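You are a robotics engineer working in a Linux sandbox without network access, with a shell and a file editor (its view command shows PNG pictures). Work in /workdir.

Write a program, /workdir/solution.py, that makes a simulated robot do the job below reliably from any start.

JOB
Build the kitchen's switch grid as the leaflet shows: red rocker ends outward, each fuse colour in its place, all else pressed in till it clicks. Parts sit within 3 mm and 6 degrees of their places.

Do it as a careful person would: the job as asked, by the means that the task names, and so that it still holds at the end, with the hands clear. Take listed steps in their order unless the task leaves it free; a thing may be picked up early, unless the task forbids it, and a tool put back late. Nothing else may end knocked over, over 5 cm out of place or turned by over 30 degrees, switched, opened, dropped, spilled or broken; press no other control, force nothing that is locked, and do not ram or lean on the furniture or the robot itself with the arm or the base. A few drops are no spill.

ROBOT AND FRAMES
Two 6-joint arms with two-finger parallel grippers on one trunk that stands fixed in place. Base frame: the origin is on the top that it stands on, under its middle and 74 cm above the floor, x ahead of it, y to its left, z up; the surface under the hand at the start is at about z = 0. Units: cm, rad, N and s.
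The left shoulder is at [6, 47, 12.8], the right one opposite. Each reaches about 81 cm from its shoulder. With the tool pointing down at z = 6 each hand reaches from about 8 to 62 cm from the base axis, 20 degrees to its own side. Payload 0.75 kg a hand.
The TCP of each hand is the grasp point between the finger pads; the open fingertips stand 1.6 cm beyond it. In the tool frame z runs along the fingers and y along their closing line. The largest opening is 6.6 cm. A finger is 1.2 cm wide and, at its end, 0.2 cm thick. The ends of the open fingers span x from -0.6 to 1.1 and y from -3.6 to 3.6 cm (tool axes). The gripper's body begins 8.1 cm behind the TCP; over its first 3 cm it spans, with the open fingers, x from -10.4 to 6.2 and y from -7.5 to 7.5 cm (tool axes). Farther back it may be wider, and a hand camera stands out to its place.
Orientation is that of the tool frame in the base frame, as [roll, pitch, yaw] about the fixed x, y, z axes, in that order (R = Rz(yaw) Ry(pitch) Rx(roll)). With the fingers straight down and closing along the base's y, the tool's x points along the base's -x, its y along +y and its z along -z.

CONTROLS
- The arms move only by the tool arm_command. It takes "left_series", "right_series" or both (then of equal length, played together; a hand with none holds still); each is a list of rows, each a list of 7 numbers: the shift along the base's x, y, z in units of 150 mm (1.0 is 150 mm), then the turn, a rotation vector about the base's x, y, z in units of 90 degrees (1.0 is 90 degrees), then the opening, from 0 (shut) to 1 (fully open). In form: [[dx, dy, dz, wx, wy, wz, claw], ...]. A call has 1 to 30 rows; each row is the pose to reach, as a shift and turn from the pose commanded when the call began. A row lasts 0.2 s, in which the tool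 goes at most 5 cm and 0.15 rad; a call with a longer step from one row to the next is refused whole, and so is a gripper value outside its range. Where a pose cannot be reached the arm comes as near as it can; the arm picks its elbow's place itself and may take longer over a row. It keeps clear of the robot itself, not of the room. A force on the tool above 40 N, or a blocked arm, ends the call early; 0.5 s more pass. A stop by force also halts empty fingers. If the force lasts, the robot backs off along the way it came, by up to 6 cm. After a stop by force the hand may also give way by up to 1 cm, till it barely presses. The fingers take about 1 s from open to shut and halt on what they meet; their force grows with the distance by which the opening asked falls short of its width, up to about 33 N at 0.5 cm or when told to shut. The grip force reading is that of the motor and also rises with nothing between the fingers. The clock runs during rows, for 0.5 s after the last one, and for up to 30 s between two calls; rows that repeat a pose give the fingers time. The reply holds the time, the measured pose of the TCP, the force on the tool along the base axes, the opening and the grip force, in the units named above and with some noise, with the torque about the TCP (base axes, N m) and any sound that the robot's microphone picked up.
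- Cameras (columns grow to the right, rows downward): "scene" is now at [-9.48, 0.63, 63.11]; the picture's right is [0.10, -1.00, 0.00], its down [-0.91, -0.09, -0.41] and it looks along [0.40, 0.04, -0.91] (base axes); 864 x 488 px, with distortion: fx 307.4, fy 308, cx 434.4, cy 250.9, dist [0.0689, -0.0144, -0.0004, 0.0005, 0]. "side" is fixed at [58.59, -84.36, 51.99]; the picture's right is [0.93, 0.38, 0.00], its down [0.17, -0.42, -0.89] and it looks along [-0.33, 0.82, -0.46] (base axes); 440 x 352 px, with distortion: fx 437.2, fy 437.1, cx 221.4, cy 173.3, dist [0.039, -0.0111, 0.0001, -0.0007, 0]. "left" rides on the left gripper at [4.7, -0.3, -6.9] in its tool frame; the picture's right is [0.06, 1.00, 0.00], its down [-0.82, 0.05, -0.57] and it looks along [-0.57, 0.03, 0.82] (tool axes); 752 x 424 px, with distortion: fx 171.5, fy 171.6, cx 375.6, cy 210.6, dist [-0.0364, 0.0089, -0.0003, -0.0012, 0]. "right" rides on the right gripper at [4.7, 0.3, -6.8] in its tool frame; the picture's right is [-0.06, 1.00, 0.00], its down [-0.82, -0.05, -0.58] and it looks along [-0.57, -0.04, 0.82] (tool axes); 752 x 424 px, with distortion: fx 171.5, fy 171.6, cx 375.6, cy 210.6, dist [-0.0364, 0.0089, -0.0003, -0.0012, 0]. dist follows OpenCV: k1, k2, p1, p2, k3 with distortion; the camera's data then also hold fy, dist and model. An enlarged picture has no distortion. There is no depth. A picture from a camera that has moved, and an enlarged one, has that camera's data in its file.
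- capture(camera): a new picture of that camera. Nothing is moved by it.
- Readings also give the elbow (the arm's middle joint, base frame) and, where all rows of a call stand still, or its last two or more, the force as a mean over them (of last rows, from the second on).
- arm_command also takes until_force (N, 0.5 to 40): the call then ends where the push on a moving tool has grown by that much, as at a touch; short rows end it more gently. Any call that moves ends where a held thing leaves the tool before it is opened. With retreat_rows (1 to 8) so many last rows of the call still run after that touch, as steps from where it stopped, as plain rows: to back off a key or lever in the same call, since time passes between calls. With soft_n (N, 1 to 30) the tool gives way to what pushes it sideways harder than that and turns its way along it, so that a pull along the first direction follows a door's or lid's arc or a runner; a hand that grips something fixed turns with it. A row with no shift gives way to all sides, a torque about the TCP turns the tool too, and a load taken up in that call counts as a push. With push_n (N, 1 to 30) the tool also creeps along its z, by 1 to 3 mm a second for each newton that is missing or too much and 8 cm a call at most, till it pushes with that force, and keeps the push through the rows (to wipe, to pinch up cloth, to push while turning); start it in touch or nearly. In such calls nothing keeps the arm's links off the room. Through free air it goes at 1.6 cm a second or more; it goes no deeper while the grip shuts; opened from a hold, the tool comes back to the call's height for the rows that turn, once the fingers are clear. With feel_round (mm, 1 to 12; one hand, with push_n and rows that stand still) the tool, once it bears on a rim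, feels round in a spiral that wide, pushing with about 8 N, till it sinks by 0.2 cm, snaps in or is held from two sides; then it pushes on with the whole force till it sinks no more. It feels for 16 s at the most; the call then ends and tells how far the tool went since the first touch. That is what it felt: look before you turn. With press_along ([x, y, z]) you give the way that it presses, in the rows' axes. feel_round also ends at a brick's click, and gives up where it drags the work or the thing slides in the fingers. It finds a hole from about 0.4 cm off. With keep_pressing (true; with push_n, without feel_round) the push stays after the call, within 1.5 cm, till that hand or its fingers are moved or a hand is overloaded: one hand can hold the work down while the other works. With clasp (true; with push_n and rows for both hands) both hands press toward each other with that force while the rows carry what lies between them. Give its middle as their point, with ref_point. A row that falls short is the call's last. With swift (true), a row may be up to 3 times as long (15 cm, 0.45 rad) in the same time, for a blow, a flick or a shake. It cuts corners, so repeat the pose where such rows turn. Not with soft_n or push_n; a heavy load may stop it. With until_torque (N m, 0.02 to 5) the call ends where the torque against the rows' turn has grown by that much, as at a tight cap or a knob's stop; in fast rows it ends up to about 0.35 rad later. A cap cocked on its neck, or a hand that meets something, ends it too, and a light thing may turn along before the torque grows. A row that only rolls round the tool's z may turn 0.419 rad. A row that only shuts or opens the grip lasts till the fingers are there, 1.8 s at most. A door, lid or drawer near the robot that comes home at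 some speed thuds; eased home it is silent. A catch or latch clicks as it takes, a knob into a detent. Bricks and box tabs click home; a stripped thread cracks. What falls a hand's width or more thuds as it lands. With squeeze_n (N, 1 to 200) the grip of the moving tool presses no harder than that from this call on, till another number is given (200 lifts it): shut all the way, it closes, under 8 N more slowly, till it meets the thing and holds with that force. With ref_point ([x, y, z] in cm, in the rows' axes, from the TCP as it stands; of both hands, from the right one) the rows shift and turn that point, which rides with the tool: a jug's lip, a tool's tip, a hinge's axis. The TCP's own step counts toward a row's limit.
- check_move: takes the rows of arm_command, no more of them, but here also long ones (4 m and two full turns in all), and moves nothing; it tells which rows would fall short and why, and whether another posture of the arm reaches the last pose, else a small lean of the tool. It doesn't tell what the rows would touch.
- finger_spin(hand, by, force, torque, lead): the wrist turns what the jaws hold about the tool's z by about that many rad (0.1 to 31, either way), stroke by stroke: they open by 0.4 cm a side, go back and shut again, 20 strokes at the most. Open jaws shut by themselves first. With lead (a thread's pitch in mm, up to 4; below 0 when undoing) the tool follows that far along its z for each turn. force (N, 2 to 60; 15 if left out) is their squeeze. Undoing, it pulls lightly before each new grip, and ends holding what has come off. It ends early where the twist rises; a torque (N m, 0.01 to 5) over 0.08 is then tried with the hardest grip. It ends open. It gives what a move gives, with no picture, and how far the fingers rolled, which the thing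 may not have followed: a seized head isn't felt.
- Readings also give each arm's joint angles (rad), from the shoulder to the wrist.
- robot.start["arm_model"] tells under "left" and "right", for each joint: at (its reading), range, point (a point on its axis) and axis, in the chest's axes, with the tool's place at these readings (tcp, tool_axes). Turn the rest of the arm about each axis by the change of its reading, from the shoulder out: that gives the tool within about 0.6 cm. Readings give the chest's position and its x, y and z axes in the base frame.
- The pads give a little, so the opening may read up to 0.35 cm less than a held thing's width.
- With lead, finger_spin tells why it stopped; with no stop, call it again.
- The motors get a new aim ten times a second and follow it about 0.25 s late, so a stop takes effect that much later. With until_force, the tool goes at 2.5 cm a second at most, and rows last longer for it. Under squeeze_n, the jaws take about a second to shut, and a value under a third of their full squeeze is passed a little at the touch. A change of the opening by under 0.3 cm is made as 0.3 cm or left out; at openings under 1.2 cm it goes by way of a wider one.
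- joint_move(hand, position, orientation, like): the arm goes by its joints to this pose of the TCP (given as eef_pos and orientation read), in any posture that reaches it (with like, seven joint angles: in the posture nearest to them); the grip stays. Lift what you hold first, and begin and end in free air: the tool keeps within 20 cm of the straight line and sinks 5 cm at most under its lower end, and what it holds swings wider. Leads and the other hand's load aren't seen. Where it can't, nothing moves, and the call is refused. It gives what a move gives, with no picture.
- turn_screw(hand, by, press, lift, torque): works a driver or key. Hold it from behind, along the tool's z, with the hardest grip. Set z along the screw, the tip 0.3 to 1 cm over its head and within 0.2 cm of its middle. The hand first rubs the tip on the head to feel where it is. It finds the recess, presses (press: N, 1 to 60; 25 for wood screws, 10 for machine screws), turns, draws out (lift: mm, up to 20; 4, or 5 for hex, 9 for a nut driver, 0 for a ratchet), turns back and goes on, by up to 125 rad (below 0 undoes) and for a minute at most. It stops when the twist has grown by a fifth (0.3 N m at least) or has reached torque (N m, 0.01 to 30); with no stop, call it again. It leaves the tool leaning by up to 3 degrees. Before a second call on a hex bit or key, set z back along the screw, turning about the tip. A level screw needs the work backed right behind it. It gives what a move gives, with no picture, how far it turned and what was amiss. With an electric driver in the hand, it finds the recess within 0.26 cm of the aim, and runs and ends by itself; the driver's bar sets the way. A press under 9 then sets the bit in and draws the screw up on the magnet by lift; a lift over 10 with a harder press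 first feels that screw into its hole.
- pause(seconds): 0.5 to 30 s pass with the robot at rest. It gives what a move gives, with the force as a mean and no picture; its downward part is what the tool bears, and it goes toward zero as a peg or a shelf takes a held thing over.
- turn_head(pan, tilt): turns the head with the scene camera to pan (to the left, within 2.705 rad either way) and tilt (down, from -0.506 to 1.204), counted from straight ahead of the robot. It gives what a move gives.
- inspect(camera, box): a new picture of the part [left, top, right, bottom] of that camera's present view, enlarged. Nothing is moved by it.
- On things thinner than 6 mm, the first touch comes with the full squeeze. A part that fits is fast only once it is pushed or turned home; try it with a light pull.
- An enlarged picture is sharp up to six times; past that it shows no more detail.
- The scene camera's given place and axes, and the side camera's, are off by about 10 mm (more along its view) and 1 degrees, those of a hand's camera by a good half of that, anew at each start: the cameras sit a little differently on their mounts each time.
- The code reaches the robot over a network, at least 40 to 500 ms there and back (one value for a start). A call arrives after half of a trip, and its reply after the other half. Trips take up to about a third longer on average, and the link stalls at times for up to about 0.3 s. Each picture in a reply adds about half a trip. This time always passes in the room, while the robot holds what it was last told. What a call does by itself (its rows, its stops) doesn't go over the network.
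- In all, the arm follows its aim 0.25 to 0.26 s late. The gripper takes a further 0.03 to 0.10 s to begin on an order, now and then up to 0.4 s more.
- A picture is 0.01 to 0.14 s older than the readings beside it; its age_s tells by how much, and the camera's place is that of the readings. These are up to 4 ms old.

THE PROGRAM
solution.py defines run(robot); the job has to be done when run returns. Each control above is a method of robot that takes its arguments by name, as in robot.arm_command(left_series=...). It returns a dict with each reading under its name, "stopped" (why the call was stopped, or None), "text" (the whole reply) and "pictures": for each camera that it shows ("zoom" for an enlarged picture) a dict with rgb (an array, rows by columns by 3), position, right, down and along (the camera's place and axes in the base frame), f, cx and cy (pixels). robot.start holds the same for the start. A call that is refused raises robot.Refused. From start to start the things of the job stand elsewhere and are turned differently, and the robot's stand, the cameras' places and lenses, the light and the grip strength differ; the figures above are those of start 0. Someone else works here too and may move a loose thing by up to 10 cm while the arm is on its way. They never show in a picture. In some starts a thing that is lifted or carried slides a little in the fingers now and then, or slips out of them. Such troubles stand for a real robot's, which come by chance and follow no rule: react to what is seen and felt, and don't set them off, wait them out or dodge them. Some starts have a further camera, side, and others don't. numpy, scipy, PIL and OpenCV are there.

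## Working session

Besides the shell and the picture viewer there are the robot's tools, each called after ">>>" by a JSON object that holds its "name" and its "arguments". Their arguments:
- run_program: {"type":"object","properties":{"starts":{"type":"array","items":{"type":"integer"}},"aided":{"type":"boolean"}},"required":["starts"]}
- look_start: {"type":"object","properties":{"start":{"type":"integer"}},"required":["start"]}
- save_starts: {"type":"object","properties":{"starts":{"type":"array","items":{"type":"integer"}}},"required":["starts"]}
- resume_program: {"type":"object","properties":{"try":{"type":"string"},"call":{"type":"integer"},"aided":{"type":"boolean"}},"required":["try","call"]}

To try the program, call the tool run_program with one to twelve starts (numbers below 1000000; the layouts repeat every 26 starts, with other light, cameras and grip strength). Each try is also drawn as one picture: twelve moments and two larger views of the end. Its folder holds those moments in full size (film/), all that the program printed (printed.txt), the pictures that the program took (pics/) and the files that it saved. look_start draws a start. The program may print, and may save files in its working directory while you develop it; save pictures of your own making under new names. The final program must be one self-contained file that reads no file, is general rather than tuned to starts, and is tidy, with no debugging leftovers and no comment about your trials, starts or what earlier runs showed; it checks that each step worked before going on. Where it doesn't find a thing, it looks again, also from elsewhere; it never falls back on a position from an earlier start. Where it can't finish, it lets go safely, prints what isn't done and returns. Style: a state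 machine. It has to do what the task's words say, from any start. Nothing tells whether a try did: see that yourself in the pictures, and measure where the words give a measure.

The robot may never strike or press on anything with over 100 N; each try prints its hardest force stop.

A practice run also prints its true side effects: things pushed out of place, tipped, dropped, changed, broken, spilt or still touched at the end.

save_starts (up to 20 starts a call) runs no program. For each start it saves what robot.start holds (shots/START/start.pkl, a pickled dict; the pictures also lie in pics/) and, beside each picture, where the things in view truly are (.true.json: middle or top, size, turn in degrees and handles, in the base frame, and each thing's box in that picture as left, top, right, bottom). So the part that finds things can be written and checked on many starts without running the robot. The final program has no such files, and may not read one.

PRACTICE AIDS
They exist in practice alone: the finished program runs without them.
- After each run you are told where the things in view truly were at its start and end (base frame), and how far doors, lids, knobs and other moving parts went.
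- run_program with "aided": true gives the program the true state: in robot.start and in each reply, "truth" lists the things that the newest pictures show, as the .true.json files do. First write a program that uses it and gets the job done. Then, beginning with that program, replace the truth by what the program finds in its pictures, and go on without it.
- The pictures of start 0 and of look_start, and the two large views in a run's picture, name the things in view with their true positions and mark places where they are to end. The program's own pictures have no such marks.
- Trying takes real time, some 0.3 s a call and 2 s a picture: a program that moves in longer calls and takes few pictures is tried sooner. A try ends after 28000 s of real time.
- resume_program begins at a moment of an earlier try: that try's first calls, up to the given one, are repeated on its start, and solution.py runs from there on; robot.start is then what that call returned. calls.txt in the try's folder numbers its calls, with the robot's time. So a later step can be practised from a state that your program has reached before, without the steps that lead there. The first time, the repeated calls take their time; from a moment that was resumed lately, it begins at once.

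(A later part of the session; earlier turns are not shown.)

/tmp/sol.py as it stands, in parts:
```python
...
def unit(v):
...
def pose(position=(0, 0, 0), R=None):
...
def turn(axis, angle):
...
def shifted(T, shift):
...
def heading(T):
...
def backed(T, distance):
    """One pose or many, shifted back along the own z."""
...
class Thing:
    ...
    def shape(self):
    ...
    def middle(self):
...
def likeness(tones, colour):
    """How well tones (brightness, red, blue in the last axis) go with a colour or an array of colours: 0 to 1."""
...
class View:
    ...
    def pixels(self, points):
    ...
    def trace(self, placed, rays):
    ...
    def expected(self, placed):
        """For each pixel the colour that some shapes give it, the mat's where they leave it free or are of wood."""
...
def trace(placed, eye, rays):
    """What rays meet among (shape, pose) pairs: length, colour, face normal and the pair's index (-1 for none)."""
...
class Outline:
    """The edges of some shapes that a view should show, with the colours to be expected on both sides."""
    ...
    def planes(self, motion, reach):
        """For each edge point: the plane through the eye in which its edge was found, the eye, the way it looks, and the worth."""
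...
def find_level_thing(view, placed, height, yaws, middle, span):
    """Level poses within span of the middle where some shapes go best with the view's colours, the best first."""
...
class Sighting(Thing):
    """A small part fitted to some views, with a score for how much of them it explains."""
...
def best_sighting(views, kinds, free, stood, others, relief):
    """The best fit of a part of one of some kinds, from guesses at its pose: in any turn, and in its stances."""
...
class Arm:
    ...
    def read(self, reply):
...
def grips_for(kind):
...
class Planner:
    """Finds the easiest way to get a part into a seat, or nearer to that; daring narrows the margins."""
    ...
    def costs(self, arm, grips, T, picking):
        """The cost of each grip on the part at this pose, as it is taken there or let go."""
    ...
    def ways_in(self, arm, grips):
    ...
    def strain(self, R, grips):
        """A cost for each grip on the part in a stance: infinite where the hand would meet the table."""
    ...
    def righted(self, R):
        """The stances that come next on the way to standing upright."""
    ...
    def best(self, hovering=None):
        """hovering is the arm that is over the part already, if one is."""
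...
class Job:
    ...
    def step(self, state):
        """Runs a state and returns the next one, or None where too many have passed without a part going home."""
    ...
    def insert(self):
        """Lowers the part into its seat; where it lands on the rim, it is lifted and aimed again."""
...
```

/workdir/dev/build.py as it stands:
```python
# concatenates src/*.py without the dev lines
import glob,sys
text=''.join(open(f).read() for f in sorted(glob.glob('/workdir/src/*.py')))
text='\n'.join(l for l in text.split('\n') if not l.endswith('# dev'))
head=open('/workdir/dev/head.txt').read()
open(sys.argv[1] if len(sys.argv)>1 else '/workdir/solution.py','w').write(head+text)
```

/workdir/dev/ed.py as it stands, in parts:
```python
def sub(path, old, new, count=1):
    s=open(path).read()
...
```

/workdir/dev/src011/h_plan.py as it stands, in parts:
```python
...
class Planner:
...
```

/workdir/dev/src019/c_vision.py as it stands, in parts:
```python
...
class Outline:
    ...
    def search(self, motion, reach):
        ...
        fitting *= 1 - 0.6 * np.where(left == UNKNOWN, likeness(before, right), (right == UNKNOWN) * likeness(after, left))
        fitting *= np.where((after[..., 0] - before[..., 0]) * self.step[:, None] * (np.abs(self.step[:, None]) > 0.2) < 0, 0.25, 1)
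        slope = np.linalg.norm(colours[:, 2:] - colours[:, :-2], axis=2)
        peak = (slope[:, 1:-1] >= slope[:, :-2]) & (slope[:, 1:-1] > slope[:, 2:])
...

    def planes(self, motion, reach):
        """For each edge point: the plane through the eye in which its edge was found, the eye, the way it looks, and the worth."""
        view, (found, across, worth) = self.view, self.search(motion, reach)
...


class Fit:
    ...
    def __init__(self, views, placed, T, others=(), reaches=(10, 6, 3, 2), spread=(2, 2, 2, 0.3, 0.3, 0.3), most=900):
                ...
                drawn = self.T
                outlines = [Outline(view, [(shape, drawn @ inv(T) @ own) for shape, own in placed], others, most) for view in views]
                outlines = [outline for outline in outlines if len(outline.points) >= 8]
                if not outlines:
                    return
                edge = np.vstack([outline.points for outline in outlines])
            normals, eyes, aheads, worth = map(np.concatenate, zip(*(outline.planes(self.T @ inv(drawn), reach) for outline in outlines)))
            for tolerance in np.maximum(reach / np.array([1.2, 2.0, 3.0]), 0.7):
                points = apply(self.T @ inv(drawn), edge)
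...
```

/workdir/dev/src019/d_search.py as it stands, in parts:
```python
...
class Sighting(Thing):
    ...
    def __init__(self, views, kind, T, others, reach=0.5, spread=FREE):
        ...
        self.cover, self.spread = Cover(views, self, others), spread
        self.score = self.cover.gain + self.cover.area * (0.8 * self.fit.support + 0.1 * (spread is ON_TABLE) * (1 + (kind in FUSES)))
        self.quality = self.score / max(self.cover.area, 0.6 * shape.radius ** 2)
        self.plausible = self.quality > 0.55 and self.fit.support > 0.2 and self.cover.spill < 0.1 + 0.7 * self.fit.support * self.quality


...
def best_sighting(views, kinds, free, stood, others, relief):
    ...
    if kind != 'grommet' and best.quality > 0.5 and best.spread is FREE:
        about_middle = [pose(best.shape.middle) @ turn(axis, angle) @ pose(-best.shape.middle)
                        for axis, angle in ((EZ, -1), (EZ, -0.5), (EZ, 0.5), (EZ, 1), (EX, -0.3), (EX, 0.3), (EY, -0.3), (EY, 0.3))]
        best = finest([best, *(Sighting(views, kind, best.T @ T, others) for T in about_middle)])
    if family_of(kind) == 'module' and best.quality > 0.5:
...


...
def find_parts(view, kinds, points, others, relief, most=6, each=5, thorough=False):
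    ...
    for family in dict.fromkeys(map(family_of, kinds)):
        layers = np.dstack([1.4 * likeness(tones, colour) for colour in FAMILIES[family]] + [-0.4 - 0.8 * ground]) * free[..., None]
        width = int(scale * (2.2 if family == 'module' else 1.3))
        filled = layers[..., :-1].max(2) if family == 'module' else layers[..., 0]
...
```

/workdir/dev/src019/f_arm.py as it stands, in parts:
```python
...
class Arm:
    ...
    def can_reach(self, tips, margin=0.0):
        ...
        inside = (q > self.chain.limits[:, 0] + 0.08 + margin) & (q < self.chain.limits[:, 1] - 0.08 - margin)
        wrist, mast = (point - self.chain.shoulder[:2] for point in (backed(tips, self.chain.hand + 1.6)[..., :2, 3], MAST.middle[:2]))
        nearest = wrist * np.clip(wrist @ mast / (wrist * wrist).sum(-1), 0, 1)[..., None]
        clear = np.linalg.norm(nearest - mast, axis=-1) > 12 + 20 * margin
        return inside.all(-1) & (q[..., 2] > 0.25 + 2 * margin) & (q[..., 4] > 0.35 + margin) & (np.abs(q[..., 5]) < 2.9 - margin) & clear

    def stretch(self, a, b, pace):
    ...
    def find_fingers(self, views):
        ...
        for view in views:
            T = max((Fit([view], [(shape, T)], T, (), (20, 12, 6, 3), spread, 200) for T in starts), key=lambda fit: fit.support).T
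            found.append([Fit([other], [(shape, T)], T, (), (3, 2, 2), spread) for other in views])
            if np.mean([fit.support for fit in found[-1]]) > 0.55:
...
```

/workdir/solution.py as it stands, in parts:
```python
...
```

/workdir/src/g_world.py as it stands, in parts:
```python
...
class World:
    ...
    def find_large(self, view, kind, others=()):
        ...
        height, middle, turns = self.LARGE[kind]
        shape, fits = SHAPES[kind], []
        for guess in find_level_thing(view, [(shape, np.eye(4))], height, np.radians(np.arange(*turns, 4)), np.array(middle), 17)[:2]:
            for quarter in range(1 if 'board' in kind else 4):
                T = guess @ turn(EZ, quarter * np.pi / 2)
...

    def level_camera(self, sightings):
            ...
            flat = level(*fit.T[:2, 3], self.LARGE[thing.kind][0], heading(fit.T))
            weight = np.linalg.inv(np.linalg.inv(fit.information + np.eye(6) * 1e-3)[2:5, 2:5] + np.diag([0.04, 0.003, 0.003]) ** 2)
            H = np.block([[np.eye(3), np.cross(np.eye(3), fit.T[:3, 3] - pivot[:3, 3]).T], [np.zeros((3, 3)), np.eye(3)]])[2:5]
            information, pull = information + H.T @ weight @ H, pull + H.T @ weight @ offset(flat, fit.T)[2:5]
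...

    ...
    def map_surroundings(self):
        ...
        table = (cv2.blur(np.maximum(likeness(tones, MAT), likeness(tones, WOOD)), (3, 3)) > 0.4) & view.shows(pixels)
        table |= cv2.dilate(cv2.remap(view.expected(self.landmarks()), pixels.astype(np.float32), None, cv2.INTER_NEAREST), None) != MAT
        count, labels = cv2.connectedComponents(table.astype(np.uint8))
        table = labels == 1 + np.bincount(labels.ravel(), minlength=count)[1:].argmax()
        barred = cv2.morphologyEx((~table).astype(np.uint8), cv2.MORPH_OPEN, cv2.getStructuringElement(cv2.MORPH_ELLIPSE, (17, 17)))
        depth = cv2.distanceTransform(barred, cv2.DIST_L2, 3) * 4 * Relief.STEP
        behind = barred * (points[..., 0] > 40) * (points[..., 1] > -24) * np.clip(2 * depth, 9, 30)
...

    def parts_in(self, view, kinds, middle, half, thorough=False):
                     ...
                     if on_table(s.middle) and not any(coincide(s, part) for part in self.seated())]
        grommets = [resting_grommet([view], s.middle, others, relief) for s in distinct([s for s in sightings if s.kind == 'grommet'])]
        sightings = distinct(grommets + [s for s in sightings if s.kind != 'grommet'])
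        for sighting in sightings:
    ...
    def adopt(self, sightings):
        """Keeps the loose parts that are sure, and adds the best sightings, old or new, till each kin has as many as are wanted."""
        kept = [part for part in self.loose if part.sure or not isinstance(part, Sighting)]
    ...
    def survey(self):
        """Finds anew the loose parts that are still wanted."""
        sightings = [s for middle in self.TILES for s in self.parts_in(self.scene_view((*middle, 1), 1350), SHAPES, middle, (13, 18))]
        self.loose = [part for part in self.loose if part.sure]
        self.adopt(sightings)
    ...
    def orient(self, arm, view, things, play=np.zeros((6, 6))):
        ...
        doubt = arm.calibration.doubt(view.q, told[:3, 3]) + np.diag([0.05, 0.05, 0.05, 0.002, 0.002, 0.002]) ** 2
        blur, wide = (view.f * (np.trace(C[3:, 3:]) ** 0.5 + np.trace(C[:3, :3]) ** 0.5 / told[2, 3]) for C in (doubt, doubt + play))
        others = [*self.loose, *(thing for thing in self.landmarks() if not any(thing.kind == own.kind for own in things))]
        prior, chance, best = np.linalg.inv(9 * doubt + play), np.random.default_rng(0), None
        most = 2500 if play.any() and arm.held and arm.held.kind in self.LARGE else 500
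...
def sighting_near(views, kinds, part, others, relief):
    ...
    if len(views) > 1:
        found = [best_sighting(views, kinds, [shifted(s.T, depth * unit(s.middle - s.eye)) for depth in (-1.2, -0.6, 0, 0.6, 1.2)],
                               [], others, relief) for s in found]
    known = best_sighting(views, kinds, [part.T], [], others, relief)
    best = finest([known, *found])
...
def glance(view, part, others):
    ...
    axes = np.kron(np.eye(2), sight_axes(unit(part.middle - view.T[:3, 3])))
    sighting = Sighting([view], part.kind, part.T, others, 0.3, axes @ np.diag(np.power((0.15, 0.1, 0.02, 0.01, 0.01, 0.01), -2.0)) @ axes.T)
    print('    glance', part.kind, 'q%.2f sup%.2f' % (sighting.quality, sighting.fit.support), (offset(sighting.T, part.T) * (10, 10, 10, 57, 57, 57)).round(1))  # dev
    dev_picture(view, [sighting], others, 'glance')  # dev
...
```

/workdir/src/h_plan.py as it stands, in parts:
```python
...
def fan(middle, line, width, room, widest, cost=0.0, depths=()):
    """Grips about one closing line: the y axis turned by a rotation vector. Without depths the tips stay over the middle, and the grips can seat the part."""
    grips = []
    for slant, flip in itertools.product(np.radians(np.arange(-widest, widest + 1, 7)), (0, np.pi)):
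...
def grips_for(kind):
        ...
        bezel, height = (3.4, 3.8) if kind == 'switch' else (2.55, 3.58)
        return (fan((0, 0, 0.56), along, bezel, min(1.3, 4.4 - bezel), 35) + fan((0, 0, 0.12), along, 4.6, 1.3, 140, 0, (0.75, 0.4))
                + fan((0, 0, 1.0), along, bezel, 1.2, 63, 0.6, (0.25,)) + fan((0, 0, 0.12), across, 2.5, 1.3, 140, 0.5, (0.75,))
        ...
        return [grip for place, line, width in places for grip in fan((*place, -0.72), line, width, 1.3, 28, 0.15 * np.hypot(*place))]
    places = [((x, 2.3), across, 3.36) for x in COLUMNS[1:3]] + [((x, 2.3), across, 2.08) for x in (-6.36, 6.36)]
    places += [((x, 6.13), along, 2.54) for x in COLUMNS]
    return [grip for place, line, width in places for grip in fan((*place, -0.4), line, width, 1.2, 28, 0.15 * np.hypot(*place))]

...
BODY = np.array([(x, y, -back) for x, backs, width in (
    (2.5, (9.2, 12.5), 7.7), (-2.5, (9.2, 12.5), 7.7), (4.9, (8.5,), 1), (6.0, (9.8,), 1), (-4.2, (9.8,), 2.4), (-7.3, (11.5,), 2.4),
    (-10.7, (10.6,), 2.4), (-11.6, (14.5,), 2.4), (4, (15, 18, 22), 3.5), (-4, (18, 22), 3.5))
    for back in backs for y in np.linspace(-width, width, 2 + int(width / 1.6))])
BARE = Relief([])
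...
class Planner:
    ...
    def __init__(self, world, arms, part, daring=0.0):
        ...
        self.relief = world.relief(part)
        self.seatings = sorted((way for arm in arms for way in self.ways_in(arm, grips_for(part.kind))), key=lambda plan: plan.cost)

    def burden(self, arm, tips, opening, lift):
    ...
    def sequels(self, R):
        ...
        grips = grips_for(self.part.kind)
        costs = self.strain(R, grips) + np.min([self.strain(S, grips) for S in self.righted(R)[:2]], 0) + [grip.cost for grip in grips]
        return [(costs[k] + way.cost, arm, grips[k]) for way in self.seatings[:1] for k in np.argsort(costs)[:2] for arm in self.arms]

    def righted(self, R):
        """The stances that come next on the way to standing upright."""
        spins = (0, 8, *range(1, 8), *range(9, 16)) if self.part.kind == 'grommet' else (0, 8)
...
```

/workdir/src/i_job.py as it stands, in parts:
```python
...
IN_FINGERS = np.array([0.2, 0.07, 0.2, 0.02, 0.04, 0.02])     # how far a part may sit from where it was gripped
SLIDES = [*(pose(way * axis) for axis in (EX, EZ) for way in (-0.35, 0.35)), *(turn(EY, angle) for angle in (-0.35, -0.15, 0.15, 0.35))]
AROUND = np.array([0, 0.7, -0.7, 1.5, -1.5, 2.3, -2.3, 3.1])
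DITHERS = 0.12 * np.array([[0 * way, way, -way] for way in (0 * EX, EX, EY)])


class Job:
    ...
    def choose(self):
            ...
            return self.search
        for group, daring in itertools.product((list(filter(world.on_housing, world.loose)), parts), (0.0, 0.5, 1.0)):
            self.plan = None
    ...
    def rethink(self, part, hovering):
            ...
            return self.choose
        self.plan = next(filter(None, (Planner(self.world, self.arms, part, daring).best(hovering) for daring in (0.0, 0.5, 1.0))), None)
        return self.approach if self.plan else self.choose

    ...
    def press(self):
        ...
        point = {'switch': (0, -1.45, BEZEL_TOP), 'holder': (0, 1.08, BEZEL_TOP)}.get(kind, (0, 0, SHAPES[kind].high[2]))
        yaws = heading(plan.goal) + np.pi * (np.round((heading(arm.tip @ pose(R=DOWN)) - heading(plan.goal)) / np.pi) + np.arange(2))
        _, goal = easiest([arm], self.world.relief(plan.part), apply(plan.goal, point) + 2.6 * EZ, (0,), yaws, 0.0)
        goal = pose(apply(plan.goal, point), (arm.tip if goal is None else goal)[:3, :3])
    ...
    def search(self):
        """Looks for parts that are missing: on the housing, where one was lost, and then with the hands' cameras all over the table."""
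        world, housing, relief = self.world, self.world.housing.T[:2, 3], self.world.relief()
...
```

```bash
cd /workdir && python - <<'E'
import sys; sys.path.insert(0,'dev')
from ed import *
sub(c,'''        fitting *= np.where((after[..., 0] - before[..., 0]) * self.step[:, None] * (np.abs(self.step[:, None]) > 0.2) < 0, 0.25, 1)
''','''        rise = (self.step * (np.abs(self.step) > 0.2))[:, None]
        fitting *= np.where((after[..., 0] - before[..., 0]) * rise < 0, 0.25, 1)
''')
sub(c,'"""For each edge point: the plane through the eye in which its edge was found, the eye, the way it looks, and the worth."""','"""For each edge point: the plane through the eye in which it was found, the eye, the way it looks, and the worth."""')
sub(c,'''                outlines = [Outline(view, [(shape, drawn @ inv(T) @ own) for shape, own in placed], others, most) for view in views]
                outlines = [outline for outline in outlines if len(outline.points) >= 8]
''','''                moved = [(shape, drawn @ inv(T) @ own) for shape, own in placed]
                outlines = [outline for view in views if len((outline := Outline(view, moved, others, most)).points) >= 8]
''')
sub(c,'''            normals, eyes, aheads, worth = map(np.concatenate, zip(*(outline.planes(self.T @ inv(drawn), reach) for outline in outlines)))
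''','''            planes = [outline.planes(self.T @ inv(drawn), reach) for outline in outlines]
            normals, eyes, aheads, worth = map(np.concatenate, zip(*planes))
''')
sub(d,'''        self.score = self.cover.gain + self.cover.area * (0.8 * self.fit.support + 0.1 * (spread is ON_TABLE) * (1 + (kind in FUSES)))
''','''        steadiness = 0.1 * (spread is ON_TABLE) * (1 + (kind in FUSES))
        self.score = self.cover.gain + self.cover.area * (0.8 * self.fit.support + steadiness)
''')
sub(d,'''        self.plausible = self.quality > 0.55 and self.fit.support > 0.2 and self.cover.spill < 0.1 + 0.7 * self.fit.support * self.quality
''','''        self.plausible = (self.quality > 0.55 and self.fit.support > 0.2
                          and self.cover.spill < 0.1 + 0.7 * self.fit.support * self.quality)
''')
sub(d,'''        about_middle = [pose(best.shape.middle) @ turn(axis, angle) @ pose(-best.shape.middle)
                        for axis, angle in ((EZ, -1), (EZ, -0.5), (EZ, 0.5), (EZ, 1), (EX, -0.3), (EX, 0.3), (EY, -0.3), (EY, 0.3))]
''','''        turns = [*(turn(EZ, angle) for angle in (-1, -0.5, 0.5, 1)), *(turn(axis, a) for axis in (EX, EY) for a in (-0.3, 0.3))]
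        about_middle = [pose(best.shape.middle) @ T @ pose(-best.shape.middle) for T in turns]
''')
sub(d,'''        layers = np.dstack([1.4 * likeness(tones, colour) for colour in FAMILIES[family]] + [-0.4 - 0.8 * ground]) * free[..., None]
''','''        layers = [1.4 * likeness(tones, colour) for colour in FAMILIES[family]]
        layers = np.dstack([*layers, -0.4 - 0.8 * ground]) * free[..., None]
''')
sub(f,'''        wrist, mast = (point - self.chain.shoulder[:2] for point in (backed(tips, self.chain.hand + 1.6)[..., :2, 3], MAST.middle[:2]))
''','''        wrist = backed(tips, self.chain.hand + 1.6)[..., :2, 3] - self.chain.shoulder[:2]
        mast = MAST.middle[:2] - self.chain.shoulder[:2]
''')
sub(f,'''        return inside.all(-1) & (q[..., 2] > 0.25 + 2 * margin) & (q[..., 4] > 0.35 + margin) & (np.abs(q[..., 5]) < 2.9 - margin) & clear
''','''        bent = (q[..., 2] > 0.25 + 2 * margin) & (q[..., 4] > 0.35 + margin)
        return inside.all(-1) & bent & (np.abs(q[..., 5]) < 2.9 - margin) & clear
''')
sub(f,'''            T = max((Fit([view], [(shape, T)], T, (), (20, 12, 6, 3), spread, 200) for T in starts), key=lambda fit: fit.support).T
''','''            rough = (Fit([view], [(shape, T)], T, (), (20, 12, 6, 3), spread, 200) for T in starts)
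            T = max(rough, key=lambda fit: fit.support).T
''')
sub(g,'''        shape, fits = SHAPES[kind], []
        for guess in find_level_thing(view, [(shape, np.eye(4))], height, np.radians(np.arange(*turns, 4)), np.array(middle), 17)[:2]:
''','''        shape, yaws, fits = SHAPES[kind], np.radians(np.arange(*turns, 4)), []
        for guess in find_level_thing(view, [(shape, np.eye(4))], height, yaws, np.array(middle), 17)[:2]:
''')
sub(g,'''            weight = np.linalg.inv(np.linalg.inv(fit.information + np.eye(6) * 1e-3)[2:5, 2:5] + np.diag([0.04, 0.003, 0.003]) ** 2)
''','''            covariance = np.linalg.inv(fit.information + np.eye(6) * 1e-3)[2:5, 2:5]
            weight = np.linalg.inv(covariance + np.diag([0.04, 0.003, 0.003]) ** 2)
''')
sub(g,'''        table |= cv2.dilate(cv2.remap(view.expected(self.landmarks()), pixels.astype(np.float32), None, cv2.INTER_NEAREST), None) != MAT
''','''        expected = cv2.remap(view.expected(self.landmarks()), pixels.astype(np.float32), None, cv2.INTER_NEAREST)
        table |= cv2.dilate(expected, None) != MAT
''')
sub(g,'''        barred = cv2.morphologyEx((~table).astype(np.uint8), cv2.MORPH_OPEN, cv2.getStructuringElement(cv2.MORPH_ELLIPSE, (17, 17)))
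''','''        disc = cv2.getStructuringElement(cv2.MORPH_ELLIPSE, (17, 17))
        barred = cv2.morphologyEx((~table).astype(np.uint8), cv2.MORPH_OPEN, disc)
''')
sub(g,'''        grommets = [resting_grommet([view], s.middle, others, relief) for s in distinct([s for s in sightings if s.kind == 'grommet'])]
''','''        grommets = distinct([s for s in sightings if s.kind == 'grommet'])
        grommets = [resting_grommet([view], s.middle, others, relief) for s in grommets]
''')
sub(g,'"""Keeps the loose parts that are sure, and adds the best sightings, old or new, till each kin has as many as are wanted."""','"""Keeps the loose parts that are sure, and adds the best sightings, old or new, till each kin is complete."""')
sub(g,'''        sightings = [s for middle in self.TILES for s in self.parts_in(self.scene_view((*middle, 1), 1350), SHAPES, middle, (13, 18))]
''','''        sightings = [sighting for middle in self.TILES
                     for sighting in self.parts_in(self.scene_view((*middle, 1), 1350), SHAPES, middle, (13, 18))]
''')
sub(g,'''        blur, wide = (view.f * (np.trace(C[3:, 3:]) ** 0.5 + np.trace(C[:3, :3]) ** 0.5 / told[2, 3]) for C in (doubt, doubt + play))
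''','''        blur, wide = (view.f * (np.trace(C[3:, 3:]) ** 0.5 + np.trace(C[:3, :3]) ** 0.5 / told[2, 3])
                      for C in (doubt, doubt + play))
''')
sub(g,'''        found = [best_sighting(views, kinds, [shifted(s.T, depth * unit(s.middle - s.eye)) for depth in (-1.2, -0.6, 0, 0.6, 1.2)],
                               [], others, relief) for s in found]
''','''        guesses = [[shifted(s.T, depth * unit(s.middle - s.eye)) for depth in (-1.2, -0.6, 0, 0.6, 1.2)] for s in found]
        found = [best_sighting(views, kinds, free, [], others, relief) for free in guesses]
''')
sub(g,'''    sighting = Sighting([view], part.kind, part.T, others, 0.3, axes @ np.diag(np.power((0.15, 0.1, 0.02, 0.01, 0.01, 0.01), -2.0)) @ axes.T)
''','''    give = axes @ np.diag(np.power((0.15, 0.1, 0.02, 0.01, 0.01, 0.01), -2.0)) @ axes.T
    sighting = Sighting([view], part.kind, part.T, others, 0.3, give)
''')
sub(h,'''    """Grips about one closing line: the y axis turned by a rotation vector. Without depths the tips stay over the middle, and the grips can seat the part."""
''','''    """Grips about one closing line, given as a rotation vector that turns the y axis into it.

    Without depths the tips stay over the middle, and the grips can seat the part."""
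''')
between(h,"        return (fan((0, 0, 0.56), along, bezel,","    places = [((x, 2.3), across, 3.36)",'''        return [*fan((0, 0, 0.56), along, bezel, min(1.3, 4.4 - bezel), 35),
                *fan((0, 0, 0.12), along, 4.6, 1.3, 140, 0, (0.75, 0.4)),
                *fan((0, 0, 1.0), along, bezel, 1.2, 63, 0.6, (0.25,)),
                *fan((0, 0, 0.12), across, 2.5, 1.3, 140, 0.5, (0.75,)),
                *fan((0, 0, height / 2 - 2.4), upright, height, 1.3, 182, 0.5, (0.6, 0.2))]
    if kind in FUSES:
        return [*fan((0, 0, 0.25), along, 2.0, 1.2, 35),
                *fan((0, 0, 0.25), across, 1.4, 1.1, 21, 0.4),
                *fan((0, 0, 0.5), along, 2.0, 1.2, 140, 0, (0.45, 0.3, 0.15)),
                *fan((0, 0, 0.5), across, 1.4, 1.2, 140, 0.3, (0.55, 0.3)),
                *fan((0, 0, -0.8), upright, 3.6, 1.2, 182, 0.8, (0.35,))]
    if kind == 'grommet':
        grips = []
        for line in np.outer(np.arange(8) * np.pi / 8, EZ):
            grips += fan((0, 0, 0.3), line, 2.6, 1.2, 14) + fan((0, 0, 0.45), line, 2.6, 1.2, 182, 0, (0.5, 0.25, 0.05))
        return grips + fan((0, 0, 0.15), upright, 1.5, 1.3, 182, 0.5, (0.5,))
    if kind == 'frame':
        places = [((x, 0), along, 2.1) for x in COLUMNS]
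        places += [((x, y), across, 3.3) for x in COLUMNS[1:3] for y in (-4.0, -2.2, 2.2, 4.0)]
        return [grip for at, line, width in places for grip in fan((*at, -0.72), line, width, 1.3, 28, 0.15 * np.hypot(*at))]
''')
sub(h,"    return [grip for place, line, width in places for grip in fan((*place, -0.4), line, width, 1.2, 28, 0.15 * np.hypot(*place))]","    return [grip for at, line, width in places for grip in fan((*at, -0.4), line, width, 1.2, 28, 0.15 * np.hypot(*at))]")
sub(h,'''    (2.5, (9.2, 12.5), 7.7), (-2.5, (9.2, 12.5), 7.7), (4.9, (8.5,), 1), (6.0, (9.8,), 1), (-4.2, (9.8,), 2.4), (-7.3, (11.5,), 2.4),
    (-10.7, (10.6,), 2.4), (-11.6, (14.5,), 2.4), (4, (15, 18, 22), 3.5), (-4, (18, 22), 3.5))
''','''    (2.5, (9.2, 12.5), 7.7), (-2.5, (9.2, 12.5), 7.7), (4.9, (8.5,), 1), (6.0, (9.8,), 1), (-4.2, (9.8,), 2.4),
    (-7.3, (11.5,), 2.4), (-10.7, (10.6,), 2.4), (-11.6, (14.5,), 2.4), (4, (15, 18, 22), 3.5), (-4, (18, 22), 3.5))
''')
sub(h,'''        self.seatings = sorted((way for arm in arms for way in self.ways_in(arm, grips_for(part.kind))), key=lambda plan: plan.cost)
''','''        self.seatings = [way for arm in arms for way in self.ways_in(arm, grips_for(part.kind))]
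        self.seatings.sort(key=lambda plan: plan.cost)
''')
sub(h,'''        costs = self.strain(R, grips) + np.min([self.strain(S, grips) for S in self.righted(R)[:2]], 0) + [grip.cost for grip in grips]
        return [(costs[k] + way.cost, arm, grips[k]) for way in self.seatings[:1] for k in np.argsort(costs)[:2] for arm in self.arms]
''','''        costs = self.strain(R, grips) + np.min([self.strain(S, grips) for S in self.righted(R)[:2]], 0)
        costs += [grip.cost for grip in grips]
        return [(costs[k] + way.cost, arm, grips[k])
                for way in self.seatings[:1] for k in np.argsort(costs)[:2] for arm in self.arms]
''')
sub(i,'''SLIDES = [*(pose(way * axis) for axis in (EX, EZ) for way in (-0.35, 0.35)), *(turn(EY, angle) for angle in (-0.35, -0.15, 0.15, 0.35))]
''','''SLIDES = [*(pose(way * axis) for axis in (EX, EZ) for way in (-0.35, 0.35)),
          *(turn(EY, angle) for angle in (-0.35, -0.15, 0.15, 0.35))]
DARINGS = (0.0, 0.5, 1.0)
''')
sub(i,'''        self.plan = next(filter(None, (Planner(self.world, self.arms, part, daring).best(hovering) for daring in (0.0, 0.5, 1.0))), None)
''','''        plans = (Planner(self.world, self.arms, part, daring).best(hovering) for daring in DARINGS)
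        self.plan = next(filter(None, plans), None)
''')
sub(i,"parts), (0.0, 0.5, 1.0)):","parts), DARINGS):")
sub(i,"for daring in (0.0, 0.5, 1.0))","for daring in DARINGS)")
sub(i,'''        yaws = heading(plan.goal) + np.pi * (np.round((heading(arm.tip @ pose(R=DOWN)) - heading(plan.goal)) / np.pi) + np.arange(2))
''','''        half_turns = np.round((heading(arm.tip @ pose(R=DOWN)) - heading(plan.goal)) / np.pi)
        yaws = heading(plan.goal) + np.pi * (half_turns + np.arange(2))
''')
sub(i,'"""Looks for parts that are missing: on the housing, where one was lost, and then with the hands\' cameras all over the table."""','"""Looks for parts that are missing: on the housing, where one was lost, and then by hand all over the table."""')
E
awk 'length>130{print FILENAME":"FNR": "$0}' src/*.py | grep -v '# dev$'; cat dev/mock.sh; bash dev/mock.sh 2>&1 | tail -30 | cut -c1-150
```

```text
export OMP_NUM_THREADS=1; cd /workdir/dev
python mock.py $1 $(seq 0 12) > /tmp/a.log 2>&1 & python mock.py $1 $(seq 13 25) > /tmp/b.log 2>&1; wait; cat /tmp/a.log /tmp/b.log
0 t 581 calls 372 cpu 12 picks 29 looks 2 the switch grid is built
1 t 605 calls 387 cpu 14 picks 27 looks 1 the switch grid is built
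2 t 554 calls 366 cpu 11 picks 26 looks 0 the switch grid is built
3 t 511 calls 321 cpu 9 picks 22 looks 2 the switch grid is built
4 t 651 calls 412 cpu 13 picks 30 looks 2 the switch grid is built
5 t 535 calls 352 cpu 8 picks 25 looks 0 the switch grid is built
6 t 472 calls 305 cpu 7 picks 21 looks 0 the switch grid is built
7 t 657 calls 412 cpu 17 picks 30 looks 2 the switch grid is built
8 t 498 calls 329 cpu 8 picks 22 looks 0 the switch grid is built
9 t 579 calls 374 cpu 12 picks 28 looks 0 the switch grid is built
10 t 541 calls 352 cpu 10 picks 24 looks 2 the switch grid is built
11 t 595 calls 385 cpu 12 picks 27 looks 3 the switch grid is built
12 t 563 calls 361 cpu 10 picks 25 looks 1 the switch grid is built
13 t 592 calls 391 cpu 12 picks 28 looks 0 the switch grid is built
14 t 503 calls 323 cpu 10 picks 22 looks 1 the switch grid is built
15 t 562 calls 363 cpu 11 picks 25 looks 0 the switch grid is built
   146 approach HIT 0.2 at [18.3 43.6  3.9][32. 13. 11.][18. 44.  4.]
16 t 695 calls 432 cpu 20 picks 33 looks 2 the switch grid is built
17 t 516 calls 333 cpu 8 picks 22 looks 0 the switch grid is built
18 t 612 calls 390 cpu 12 picks 29 looks 0 the switch grid is built
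19 t 543 calls 355 cpu 11 picks 25 looks 1 the switch grid is built
20 t 646 calls 411 cpu 14 picks 30 looks 2 the switch grid is built
21 t 727 calls 452 cpu 22 picks 37 looks 1 the switch grid is built
22 t 594 calls 379 cpu 10 picks 27 looks 1 the switch grid is built
23 t 616 calls 392 cpu 14 picks 28 looks 1 the switch grid is built
24 t 614 calls 391 cpu 15 picks 29 looks 0 the switch grid is built
25 t 632 calls 401 cpu 16 picks 30 looks 2 the switch grid is built
```

```bash
cd /workdir && cp -r src dev/src021 && python dev/build.py && cp solution.py dev/sol021.py && python -c "import ast;ast.parse(open('solution.py').read())" && grep -n "dev_\|# dev" solution.py
```

```text
(no output)
```

>>> {"name": "run_program", "arguments": {"starts": [100,101,102,103]}}

```text
start 100: the program ran to its end; ended at 587 s after 502 calls; force stops 0; side effects: none; picture: runs/021_start100/film.png
truly, at the start (base frame, cm): switch housing middle [31.1, 6.1, 3.4], turned -79.0 degrees; fuse carrier middle [16.3, -34.2, 1.8], turned -66.0 degrees; fuse carrier middle [36.4, -8.0, 0.9], turned 156.0 degrees; fuse carrier middle [29.5, -33.5, 3.0], turned 64.0 degrees; fuse carrier middle [31.5, -12.9, 3.0], turned -123.0 degrees; cable grommet middle [17.3, 18.3, 1.0], turned 158.0 degrees; cable grommet middle [17.3, 23.3, 2.0], turned 111.0 degrees; grid frame middle [36.1, 30.9, 2.5], turned -90.0 degrees; switch module middle [25.6, 40.5, 2.4], turned 1.0 degrees; fuse holder middle [25.4, -12.7, 2.4], turned 11.0 degrees; switch module middle [19.8, 32.9, 2.4], turned -103.0 degrees; fuse holder middle [23.6, -19.6, 3.0], turned -96.0 degrees; switch module middle [26.4, 21.6, 2.4], turned 91.0 degrees; fuse holder middle [13.4, -23.1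, 1.8], turned 174.0 degrees; switch module middle [18.8, 39.6, 2.4], turned 146.0 degrees; fuse holder middle [24.1, -35.0, 2.0], turned -88.0 degrees
truly, at the end (base frame, cm): switch housing middle [30.9, 5.5, 3.4], turned -77.0 degrees; fuse carrier middle [27.0, 8.9, 6.8], turned 102.0 degrees; fuse carrier middle [27.5, 6.3, 6.8], turned 102.0 degrees; fuse carrier middle [28.2, 3.5, 6.8], turned -77.0 degrees; fuse carrier middle [28.8, 0.8, 6.8], turned 103.0 degrees; cable grommet middle [31.6, 2.2, 2.2], turned 174.0 degrees; cable grommet middle [30.1, 8.9, 2.2], turned 124.0 degrees; grid frame middle [30.9, 5.5, 6.0], turned -77.0 degrees; switch module middle [33.6, 7.6, 6.0], turned -77.0 degrees; fuse holder middle [28.2, 3.5, 5.8], turned -77.0 degrees; switch module middle [34.2, 4.8, 6.0], turned -77.0 degrees; fuse holder middle [28.8, 0.8, 5.8], turned -77.0 degrees; switch module middle [33.0, 10.3, 6.0], turned -77.0 degrees; fuse holder middle [27.6, 6.2, 5.8], turned -78.0 degrees; switch module middle [34.9, 2.1, 6.0], turned -77.0 degrees; fuse holder middle [26.9, 9.0, 5.8], turned -78.0 degrees
the switch grid is built

start 101: the program ran to its end; ended at 724 s after 493 calls; force stops 1, the hardest at 40 N; side effects: none; picture: runs/021_start101/film.png
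truly, at the start (base frame, cm): switch housing middle [32.7, 8.2, 3.4], turned -94.0 degrees; fuse carrier middle [21.2, -26.0, 3.0], turned 42.0 degrees; fuse carrier middle [17.0, -13.1, 0.6], turned 12.0 degrees; fuse carrier middle [27.8, -24.2, 3.0], turned -167.0 degrees; fuse carrier middle [27.6, -6.3, 3.0], turned -69.0 degrees; cable grommet middle [39.9, 45.5, 2.0], turned 172.0 degrees; cable grommet middle [16.9, 23.5, 0.8], turned 172.0 degrees; grid frame middle [40.5, 34.5, 2.5], turned -90.0 degrees; switch module middle [27.1, 44.8, 2.4], turned 131.0 degrees; fuse holder middle [27.9, -31.0, 1.7], turned -93.0 degrees; switch module middle [29.6, 35.8, 2.4], turned -99.0 degrees; fuse holder middle [34.8, -2.7, 1.8], turned 101.0 degrees; switch module middle [38.7, 24.1, 2.4], turned -105.0 degrees; fuse holder middle [21.7, -5.8, 2.3], turned 106.0 degrees; switch module middle [23.1, 34.3, 2.4], turned 114.0 degrees; fuse holder middle [29.4, -14.7, 2.4], turned -2.0 degrees
truly, at the end (base frame, cm): switch housing middle [33.0, 4.6, 3.4], turned -90.0 degrees; fuse carrier middle [29.9, 3.1, 6.8], turned 90.0 degrees; fuse carrier middle [29.8, 5.9, 6.8], turned -90.0 degrees; fuse carrier middle [29.9, 8.7, 6.8], turned 90.0 degrees; fuse carrier middle [29.9, 0.3, 6.8], turned -90.0 degrees; cable grommet middle [33.0, 8.0, 2.2], turned 112.0 degrees; cable grommet middle [32.9, 1.2, 2.2], turned 174.0 degrees; grid frame middle [33.0, 4.6, 6.0], turned -90.0 degrees; switch module middle [36.0, 5.9, 6.0], turned -90.0 degrees; fuse holder middle [29.9, 6.0, 5.8], turned -90.0 degrees; switch module middle [36.0, 0.3, 6.0], turned -90.0 degrees; fuse holder middle [29.8, 0.4, 5.8], turned 90.0 degrees; switch module middle [36.1,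 8.7, 6.0], turned -90.0 degrees; fuse holder middle [29.9, 8.8, 5.8], turned 90.0 degrees; switch module middle [36.0, 3.1, 6.0], turned -90.0 degrees; fuse holder middle [29.8, 3.2, 5.8], turned -90.0 degrees
look_closer: the right arm was hindered: stopped in row 5 (right hand): the force on the tool passed its limit at 40 N (the readings are from after the stop); the commanded pose is now the measured one
the switch grid is built

start 102: the program ran to its end; ended at 653 s after 461 calls; force stops 0; side effects: none; picture: runs/021_start102/film.png
truly, at the start (base frame, cm): switch housing middle [36.7, 8.3, 3.4], turned -91.0 degrees; fuse carrier middle [23.6, -1.4, 0.6], turned 45.0 degrees; fuse carrier middle [15.1, -18.2, 0.6], turned -176.0 degrees; fuse carrier middle [35.3, -2.9, 0.6], turned -105.0 degrees; fuse carrier middle [28.3, -2.6, 0.6], turned -101.0 degrees; cable grommet middle [41.3, 44.8, 2.0], turned -70.0 degrees; cable grommet middle [29.9, 23.9, 2.0], turned 114.0 degrees; grid frame middle [40.5, 34.5, 2.5], turned -90.0 degrees; switch module middle [24.7, 25.6, 2.4], turned 148.0 degrees; fuse holder middle [29.4, -9.4, 3.0], turned -90.0 degrees; switch module middle [20.0, 35.3, 2.1], turned -173.0 degrees; fuse holder middle [17.2, -27.8, 1.8], turned -170.0 degrees; switch module middle [21.5, 45.7, 2.4], turned 90.0 degrees; fuse holder middle [29.4, -20.2, 3.0], turned -90.0 degrees; switch module middle [35.8, 21.5, 2.0], turned -71.0 degrees; fuse holder middle [29.4, -25.6, 3.0], turned -90.0 degrees
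truly, at the end (base frame, cm): switch housing middle [36.8, 8.4, 3.4], turned -90.0 degrees; fuse carrier middle [33.6, 7.0, 6.8], turned 90.0 degrees; fuse carrier middle [33.6, 9.8, 6.8], turned 90.0 degrees; fuse carrier middle [33.6, 12.6, 6.8], turned -90.0 degrees; fuse carrier middle [33.6, 4.2, 6.8], turned -90.0 degrees; cable grommet middle [36.8, 11.8, 2.2], turned -133.0 degrees; cable grommet middle [36.7, 5.0, 2.2], turned 86.0 degrees; grid frame middle [36.8, 8.4, 6.0], turned -90.0 degrees; switch module middle [39.8, 9.7, 6.0], turned -90.0 degrees; fuse holder middle [33.7, 7.0, 5.8], turned -90.0 degrees; switch module middle [39.8, 4.2, 6.0], turned -90.0 degrees; fuse holder middle [33.6, 4.2, 5.8], turned 90.0 degrees; switch module middle [39.9, 12.5, 6.0], turned -90.0 degrees; fuse holder middle [33.7, 9.8, 5.8], turned 89.0 degrees; switch module middle [39.8, 6.9, 6.0], turned -90.0 degrees; fuse holder middle [33.7, 12.6, 5.8], turned 90.0 degrees
the switch grid is built

start 103: the program ran to its end; ended at 750 s after 504 calls; force stops 0; side effects: none; picture: runs/021_start103/film.png
truly, at the start (base frame, cm): switch housing middle [28.8, -5.6, 3.4], turned -179.0 degrees; fuse carrier middle [30.3, -33.7, 3.0], turned 40.0 degrees; fuse carrier middle [31.2, -18.0, 0.6], turned -140.0 degrees; fuse carrier middle [21.1, -43.9, 3.0], turned 102.0 degrees; fuse carrier middle [22.0, -17.7, 0.6], turned -58.0 degrees; cable grommet middle [45.2, 7.1, 1.2], turned -16.0 degrees; cable grommet middle [38.1, 29.2, 2.0], turned 7.0 degrees; grid frame middle [40.5, 19.5, 2.5], turned -90.0 degrees; switch module middle [33.3, 32.3, 2.0], turned 97.0 degrees; fuse holder middle [29.2, -24.6, 3.0], turned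 -91.0 degrees; switch module middle [26.8, 19.8, 2.4], turned 16.0 degrees; fuse holder middle [29.1, -30.0, 3.0], turned -91.0 degrees; switch module middle [21.2, 8.0, 2.3], turned -128.0 degrees; fuse holder middle [38.3, -19.4, 1.7], turned 89.0 degrees; switch module middle [20.0, 24.9, 2.1], turned -171.0 degrees; fuse holder middle [29.1, -43.0, 2.4], turned 55.0 degrees
truly, at the end (base frame, cm): switch housing middle [28.6, -5.5, 3.4], turned -179.0 degrees; fuse carrier middle [27.1, -2.5, 6.8], turned 1.0 degrees; fuse carrier middle [29.9, -2.4, 6.8], turned -179.0 degrees; fuse carrier middle [32.8, -2.3, 6.8], turned 1.0 degrees; fuse carrier middle [24.4, -2.6, 6.8], turned -179.0 degrees; cable grommet middle [32.0, -5.4, 2.2], turned -107.0 degrees; cable grommet middle [25.2, -5.6, 2.2], turned 39.0 degrees; grid frame middle [28.6, -5.5, 6.0], turned -179.0 degrees; switch module middle [27.3, -8.6, 6.0], turned -178.0 degrees; fuse holder middle [32.7, -2.3, 5.8], turned -179.0 degrees; switch module middle [24.5, -8.7, 6.0], turned -178.0 degrees; fuse holder middle [29.9, -2.4, 5.8], turned -179.0 degrees; switch module middle [30.1, -8.5, 6.0], turned -179.0 degrees; fuse holder middle [24.3, -2.5, 5.8], turned -179.0 degrees; switch module middle [32.9, -8.5, 6.0], turned -179.0 degrees; fuse holder middle [27.1, -2.5, 5.8], turned -179.0 degrees
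look_closer: the switch is not where it was
the switch grid is built
```

View /workdir/runs/021_start101/film.png

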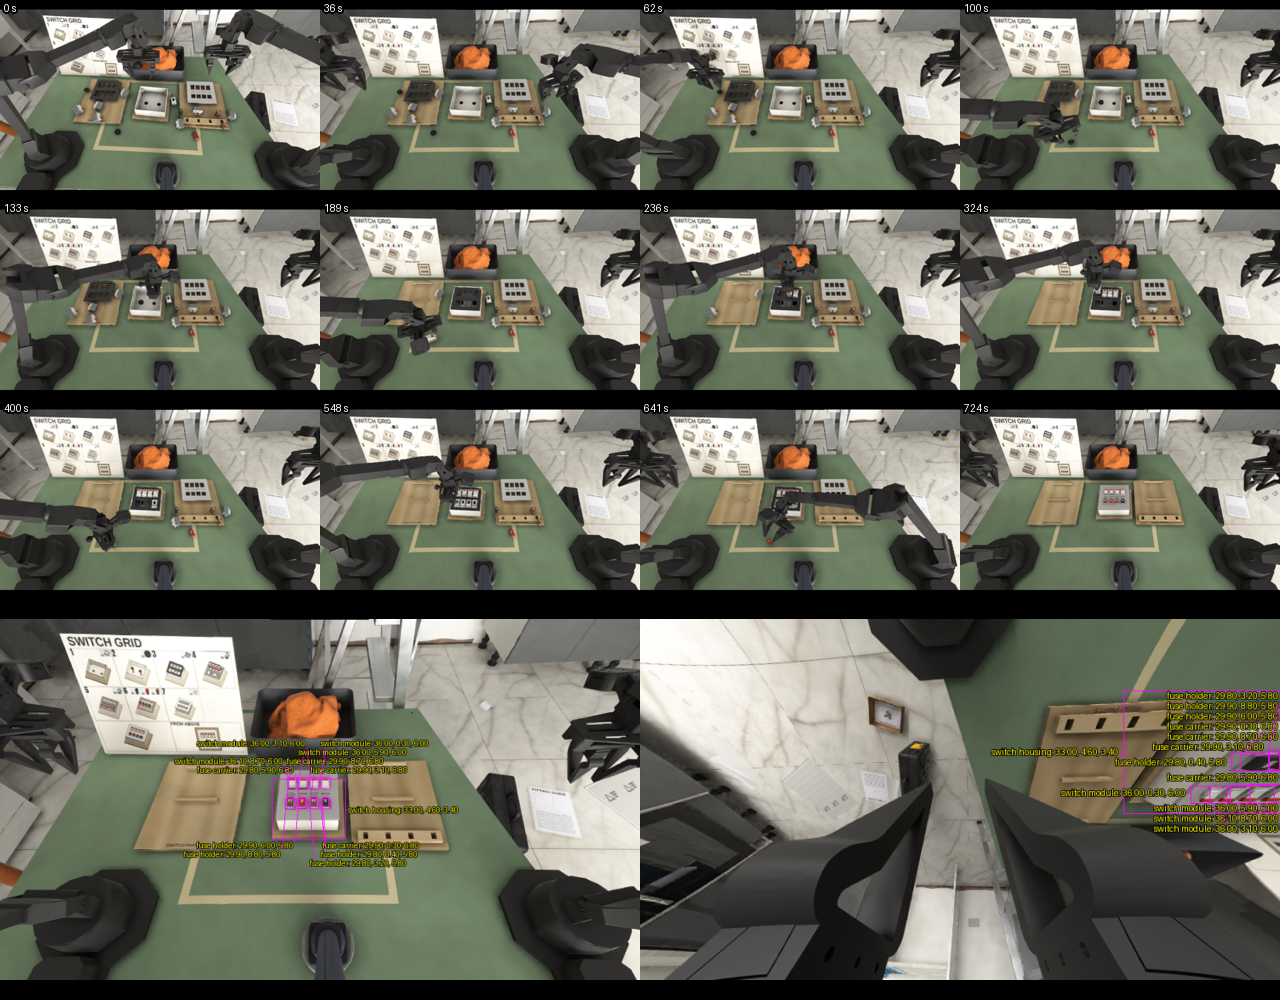

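```bash
cd /workdir; grep -n -v "arm_command$\|inspect$" runs/021_start101/calls.txt | head; ls runs/021_start101/pics | head -5; ls runs/021_start101/pics | wc -l
```

```text
3:3 5.3 s turn_head
000_left.json
000_left.png
000_right.json
000_right.png
000_scene.json
250
```

```bash
cd /workdir && python - <<'E'
import cv2,numpy as np,glob
im=cv2.imread(sorted(glob.glob('runs/021_start101/film/*'))[-1]); print(im.shape)
h,w=im.shape[:2]
a=cv2.resize(im[int(h*.40):int(h*.66),int(w*.78):int(w*.98)],None,fx=4,fy=4,interpolation=cv2.INTER_CUBIC)
b=cv2.resize(im[int(h*.38):int(h*.64),int(w*.38):int(w*.58)],None,fx=4,fy=4,interpolation=cv2.INTER_CUBIC)
cv2.imwrite('v/a.png',np.hstack([a,b[:a.shape[0]] if b.shape[0]>=a.shape[0] else cv2.resize(b,a.shape[1::-1])]))
E
```

```text
(400, 640, 3)
```

View /workdir/v/a.png

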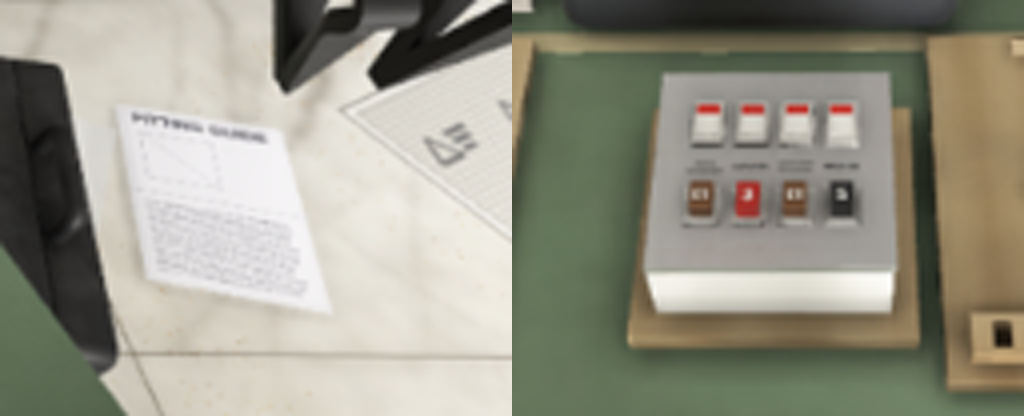

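```bash
cd /workdir && ls v | head -50; ls runs/003_start0/pics runs/004_start1/pics | head -60
```

```text
a.png
b.png
c.png
runs/003_start0/pics:
000_left.json
000_left.png
000_right.json
000_right.png
000_scene.json
000_scene.png
000_side.json
000_side.png
003_scene.json
003_scene.png
004_zoom.json
004_zoom.png
005_zoom.json
005_zoom.png
006_zoom.json
006_zoom.png
007_zoom.json
007_zoom.png
008_zoom.json
008_zoom.png
010_scene.json
010_scene.png
011_zoom.json
011_zoom.png
012_zoom.json
012_zoom.png
013_zoom.json
013_zoom.png
014_zoom.json
014_zoom.png
015_zoom.json
015_zoom.png

runs/004_start1/pics:
000_left.json
000_left.png
000_right.json
000_right.png
000_scene.json
000_scene.png
000_side.json
000_side.png
```

```bash
cd /workdir && python mont.py v/a.png 4 0.35 runs/003_start0/pics/*zoom.png
```

```text
(no output)
```

View /workdir/v/a.png

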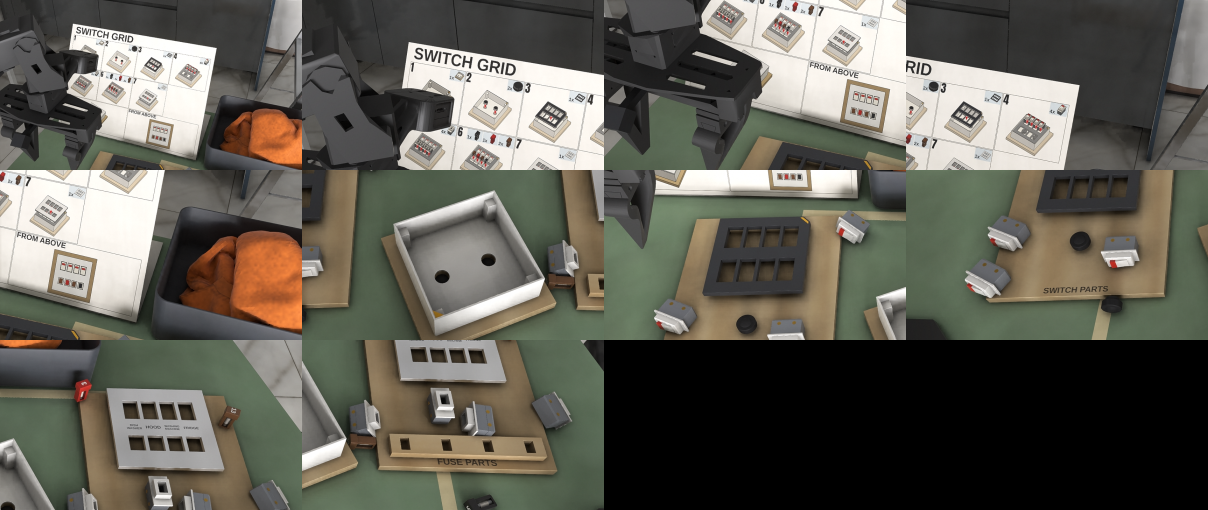

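```bash
cd /workdir && python - <<'E'
import cv2,numpy as np
im=cv2.imread('runs/003_start0/pics/006_zoom.png')
a=cv2.resize(im[230:400,670:840],None,fx=4,fy=4,interpolation=cv2.INTER_CUBIC)
b=cv2.resize(im[0:170,370:540],None,fx=4,fy=4,interpolation=cv2.INTER_CUBIC)
cv2.imwrite('v/a.png',np.hstack([a,b]))
E
```

```text
(no output)
```

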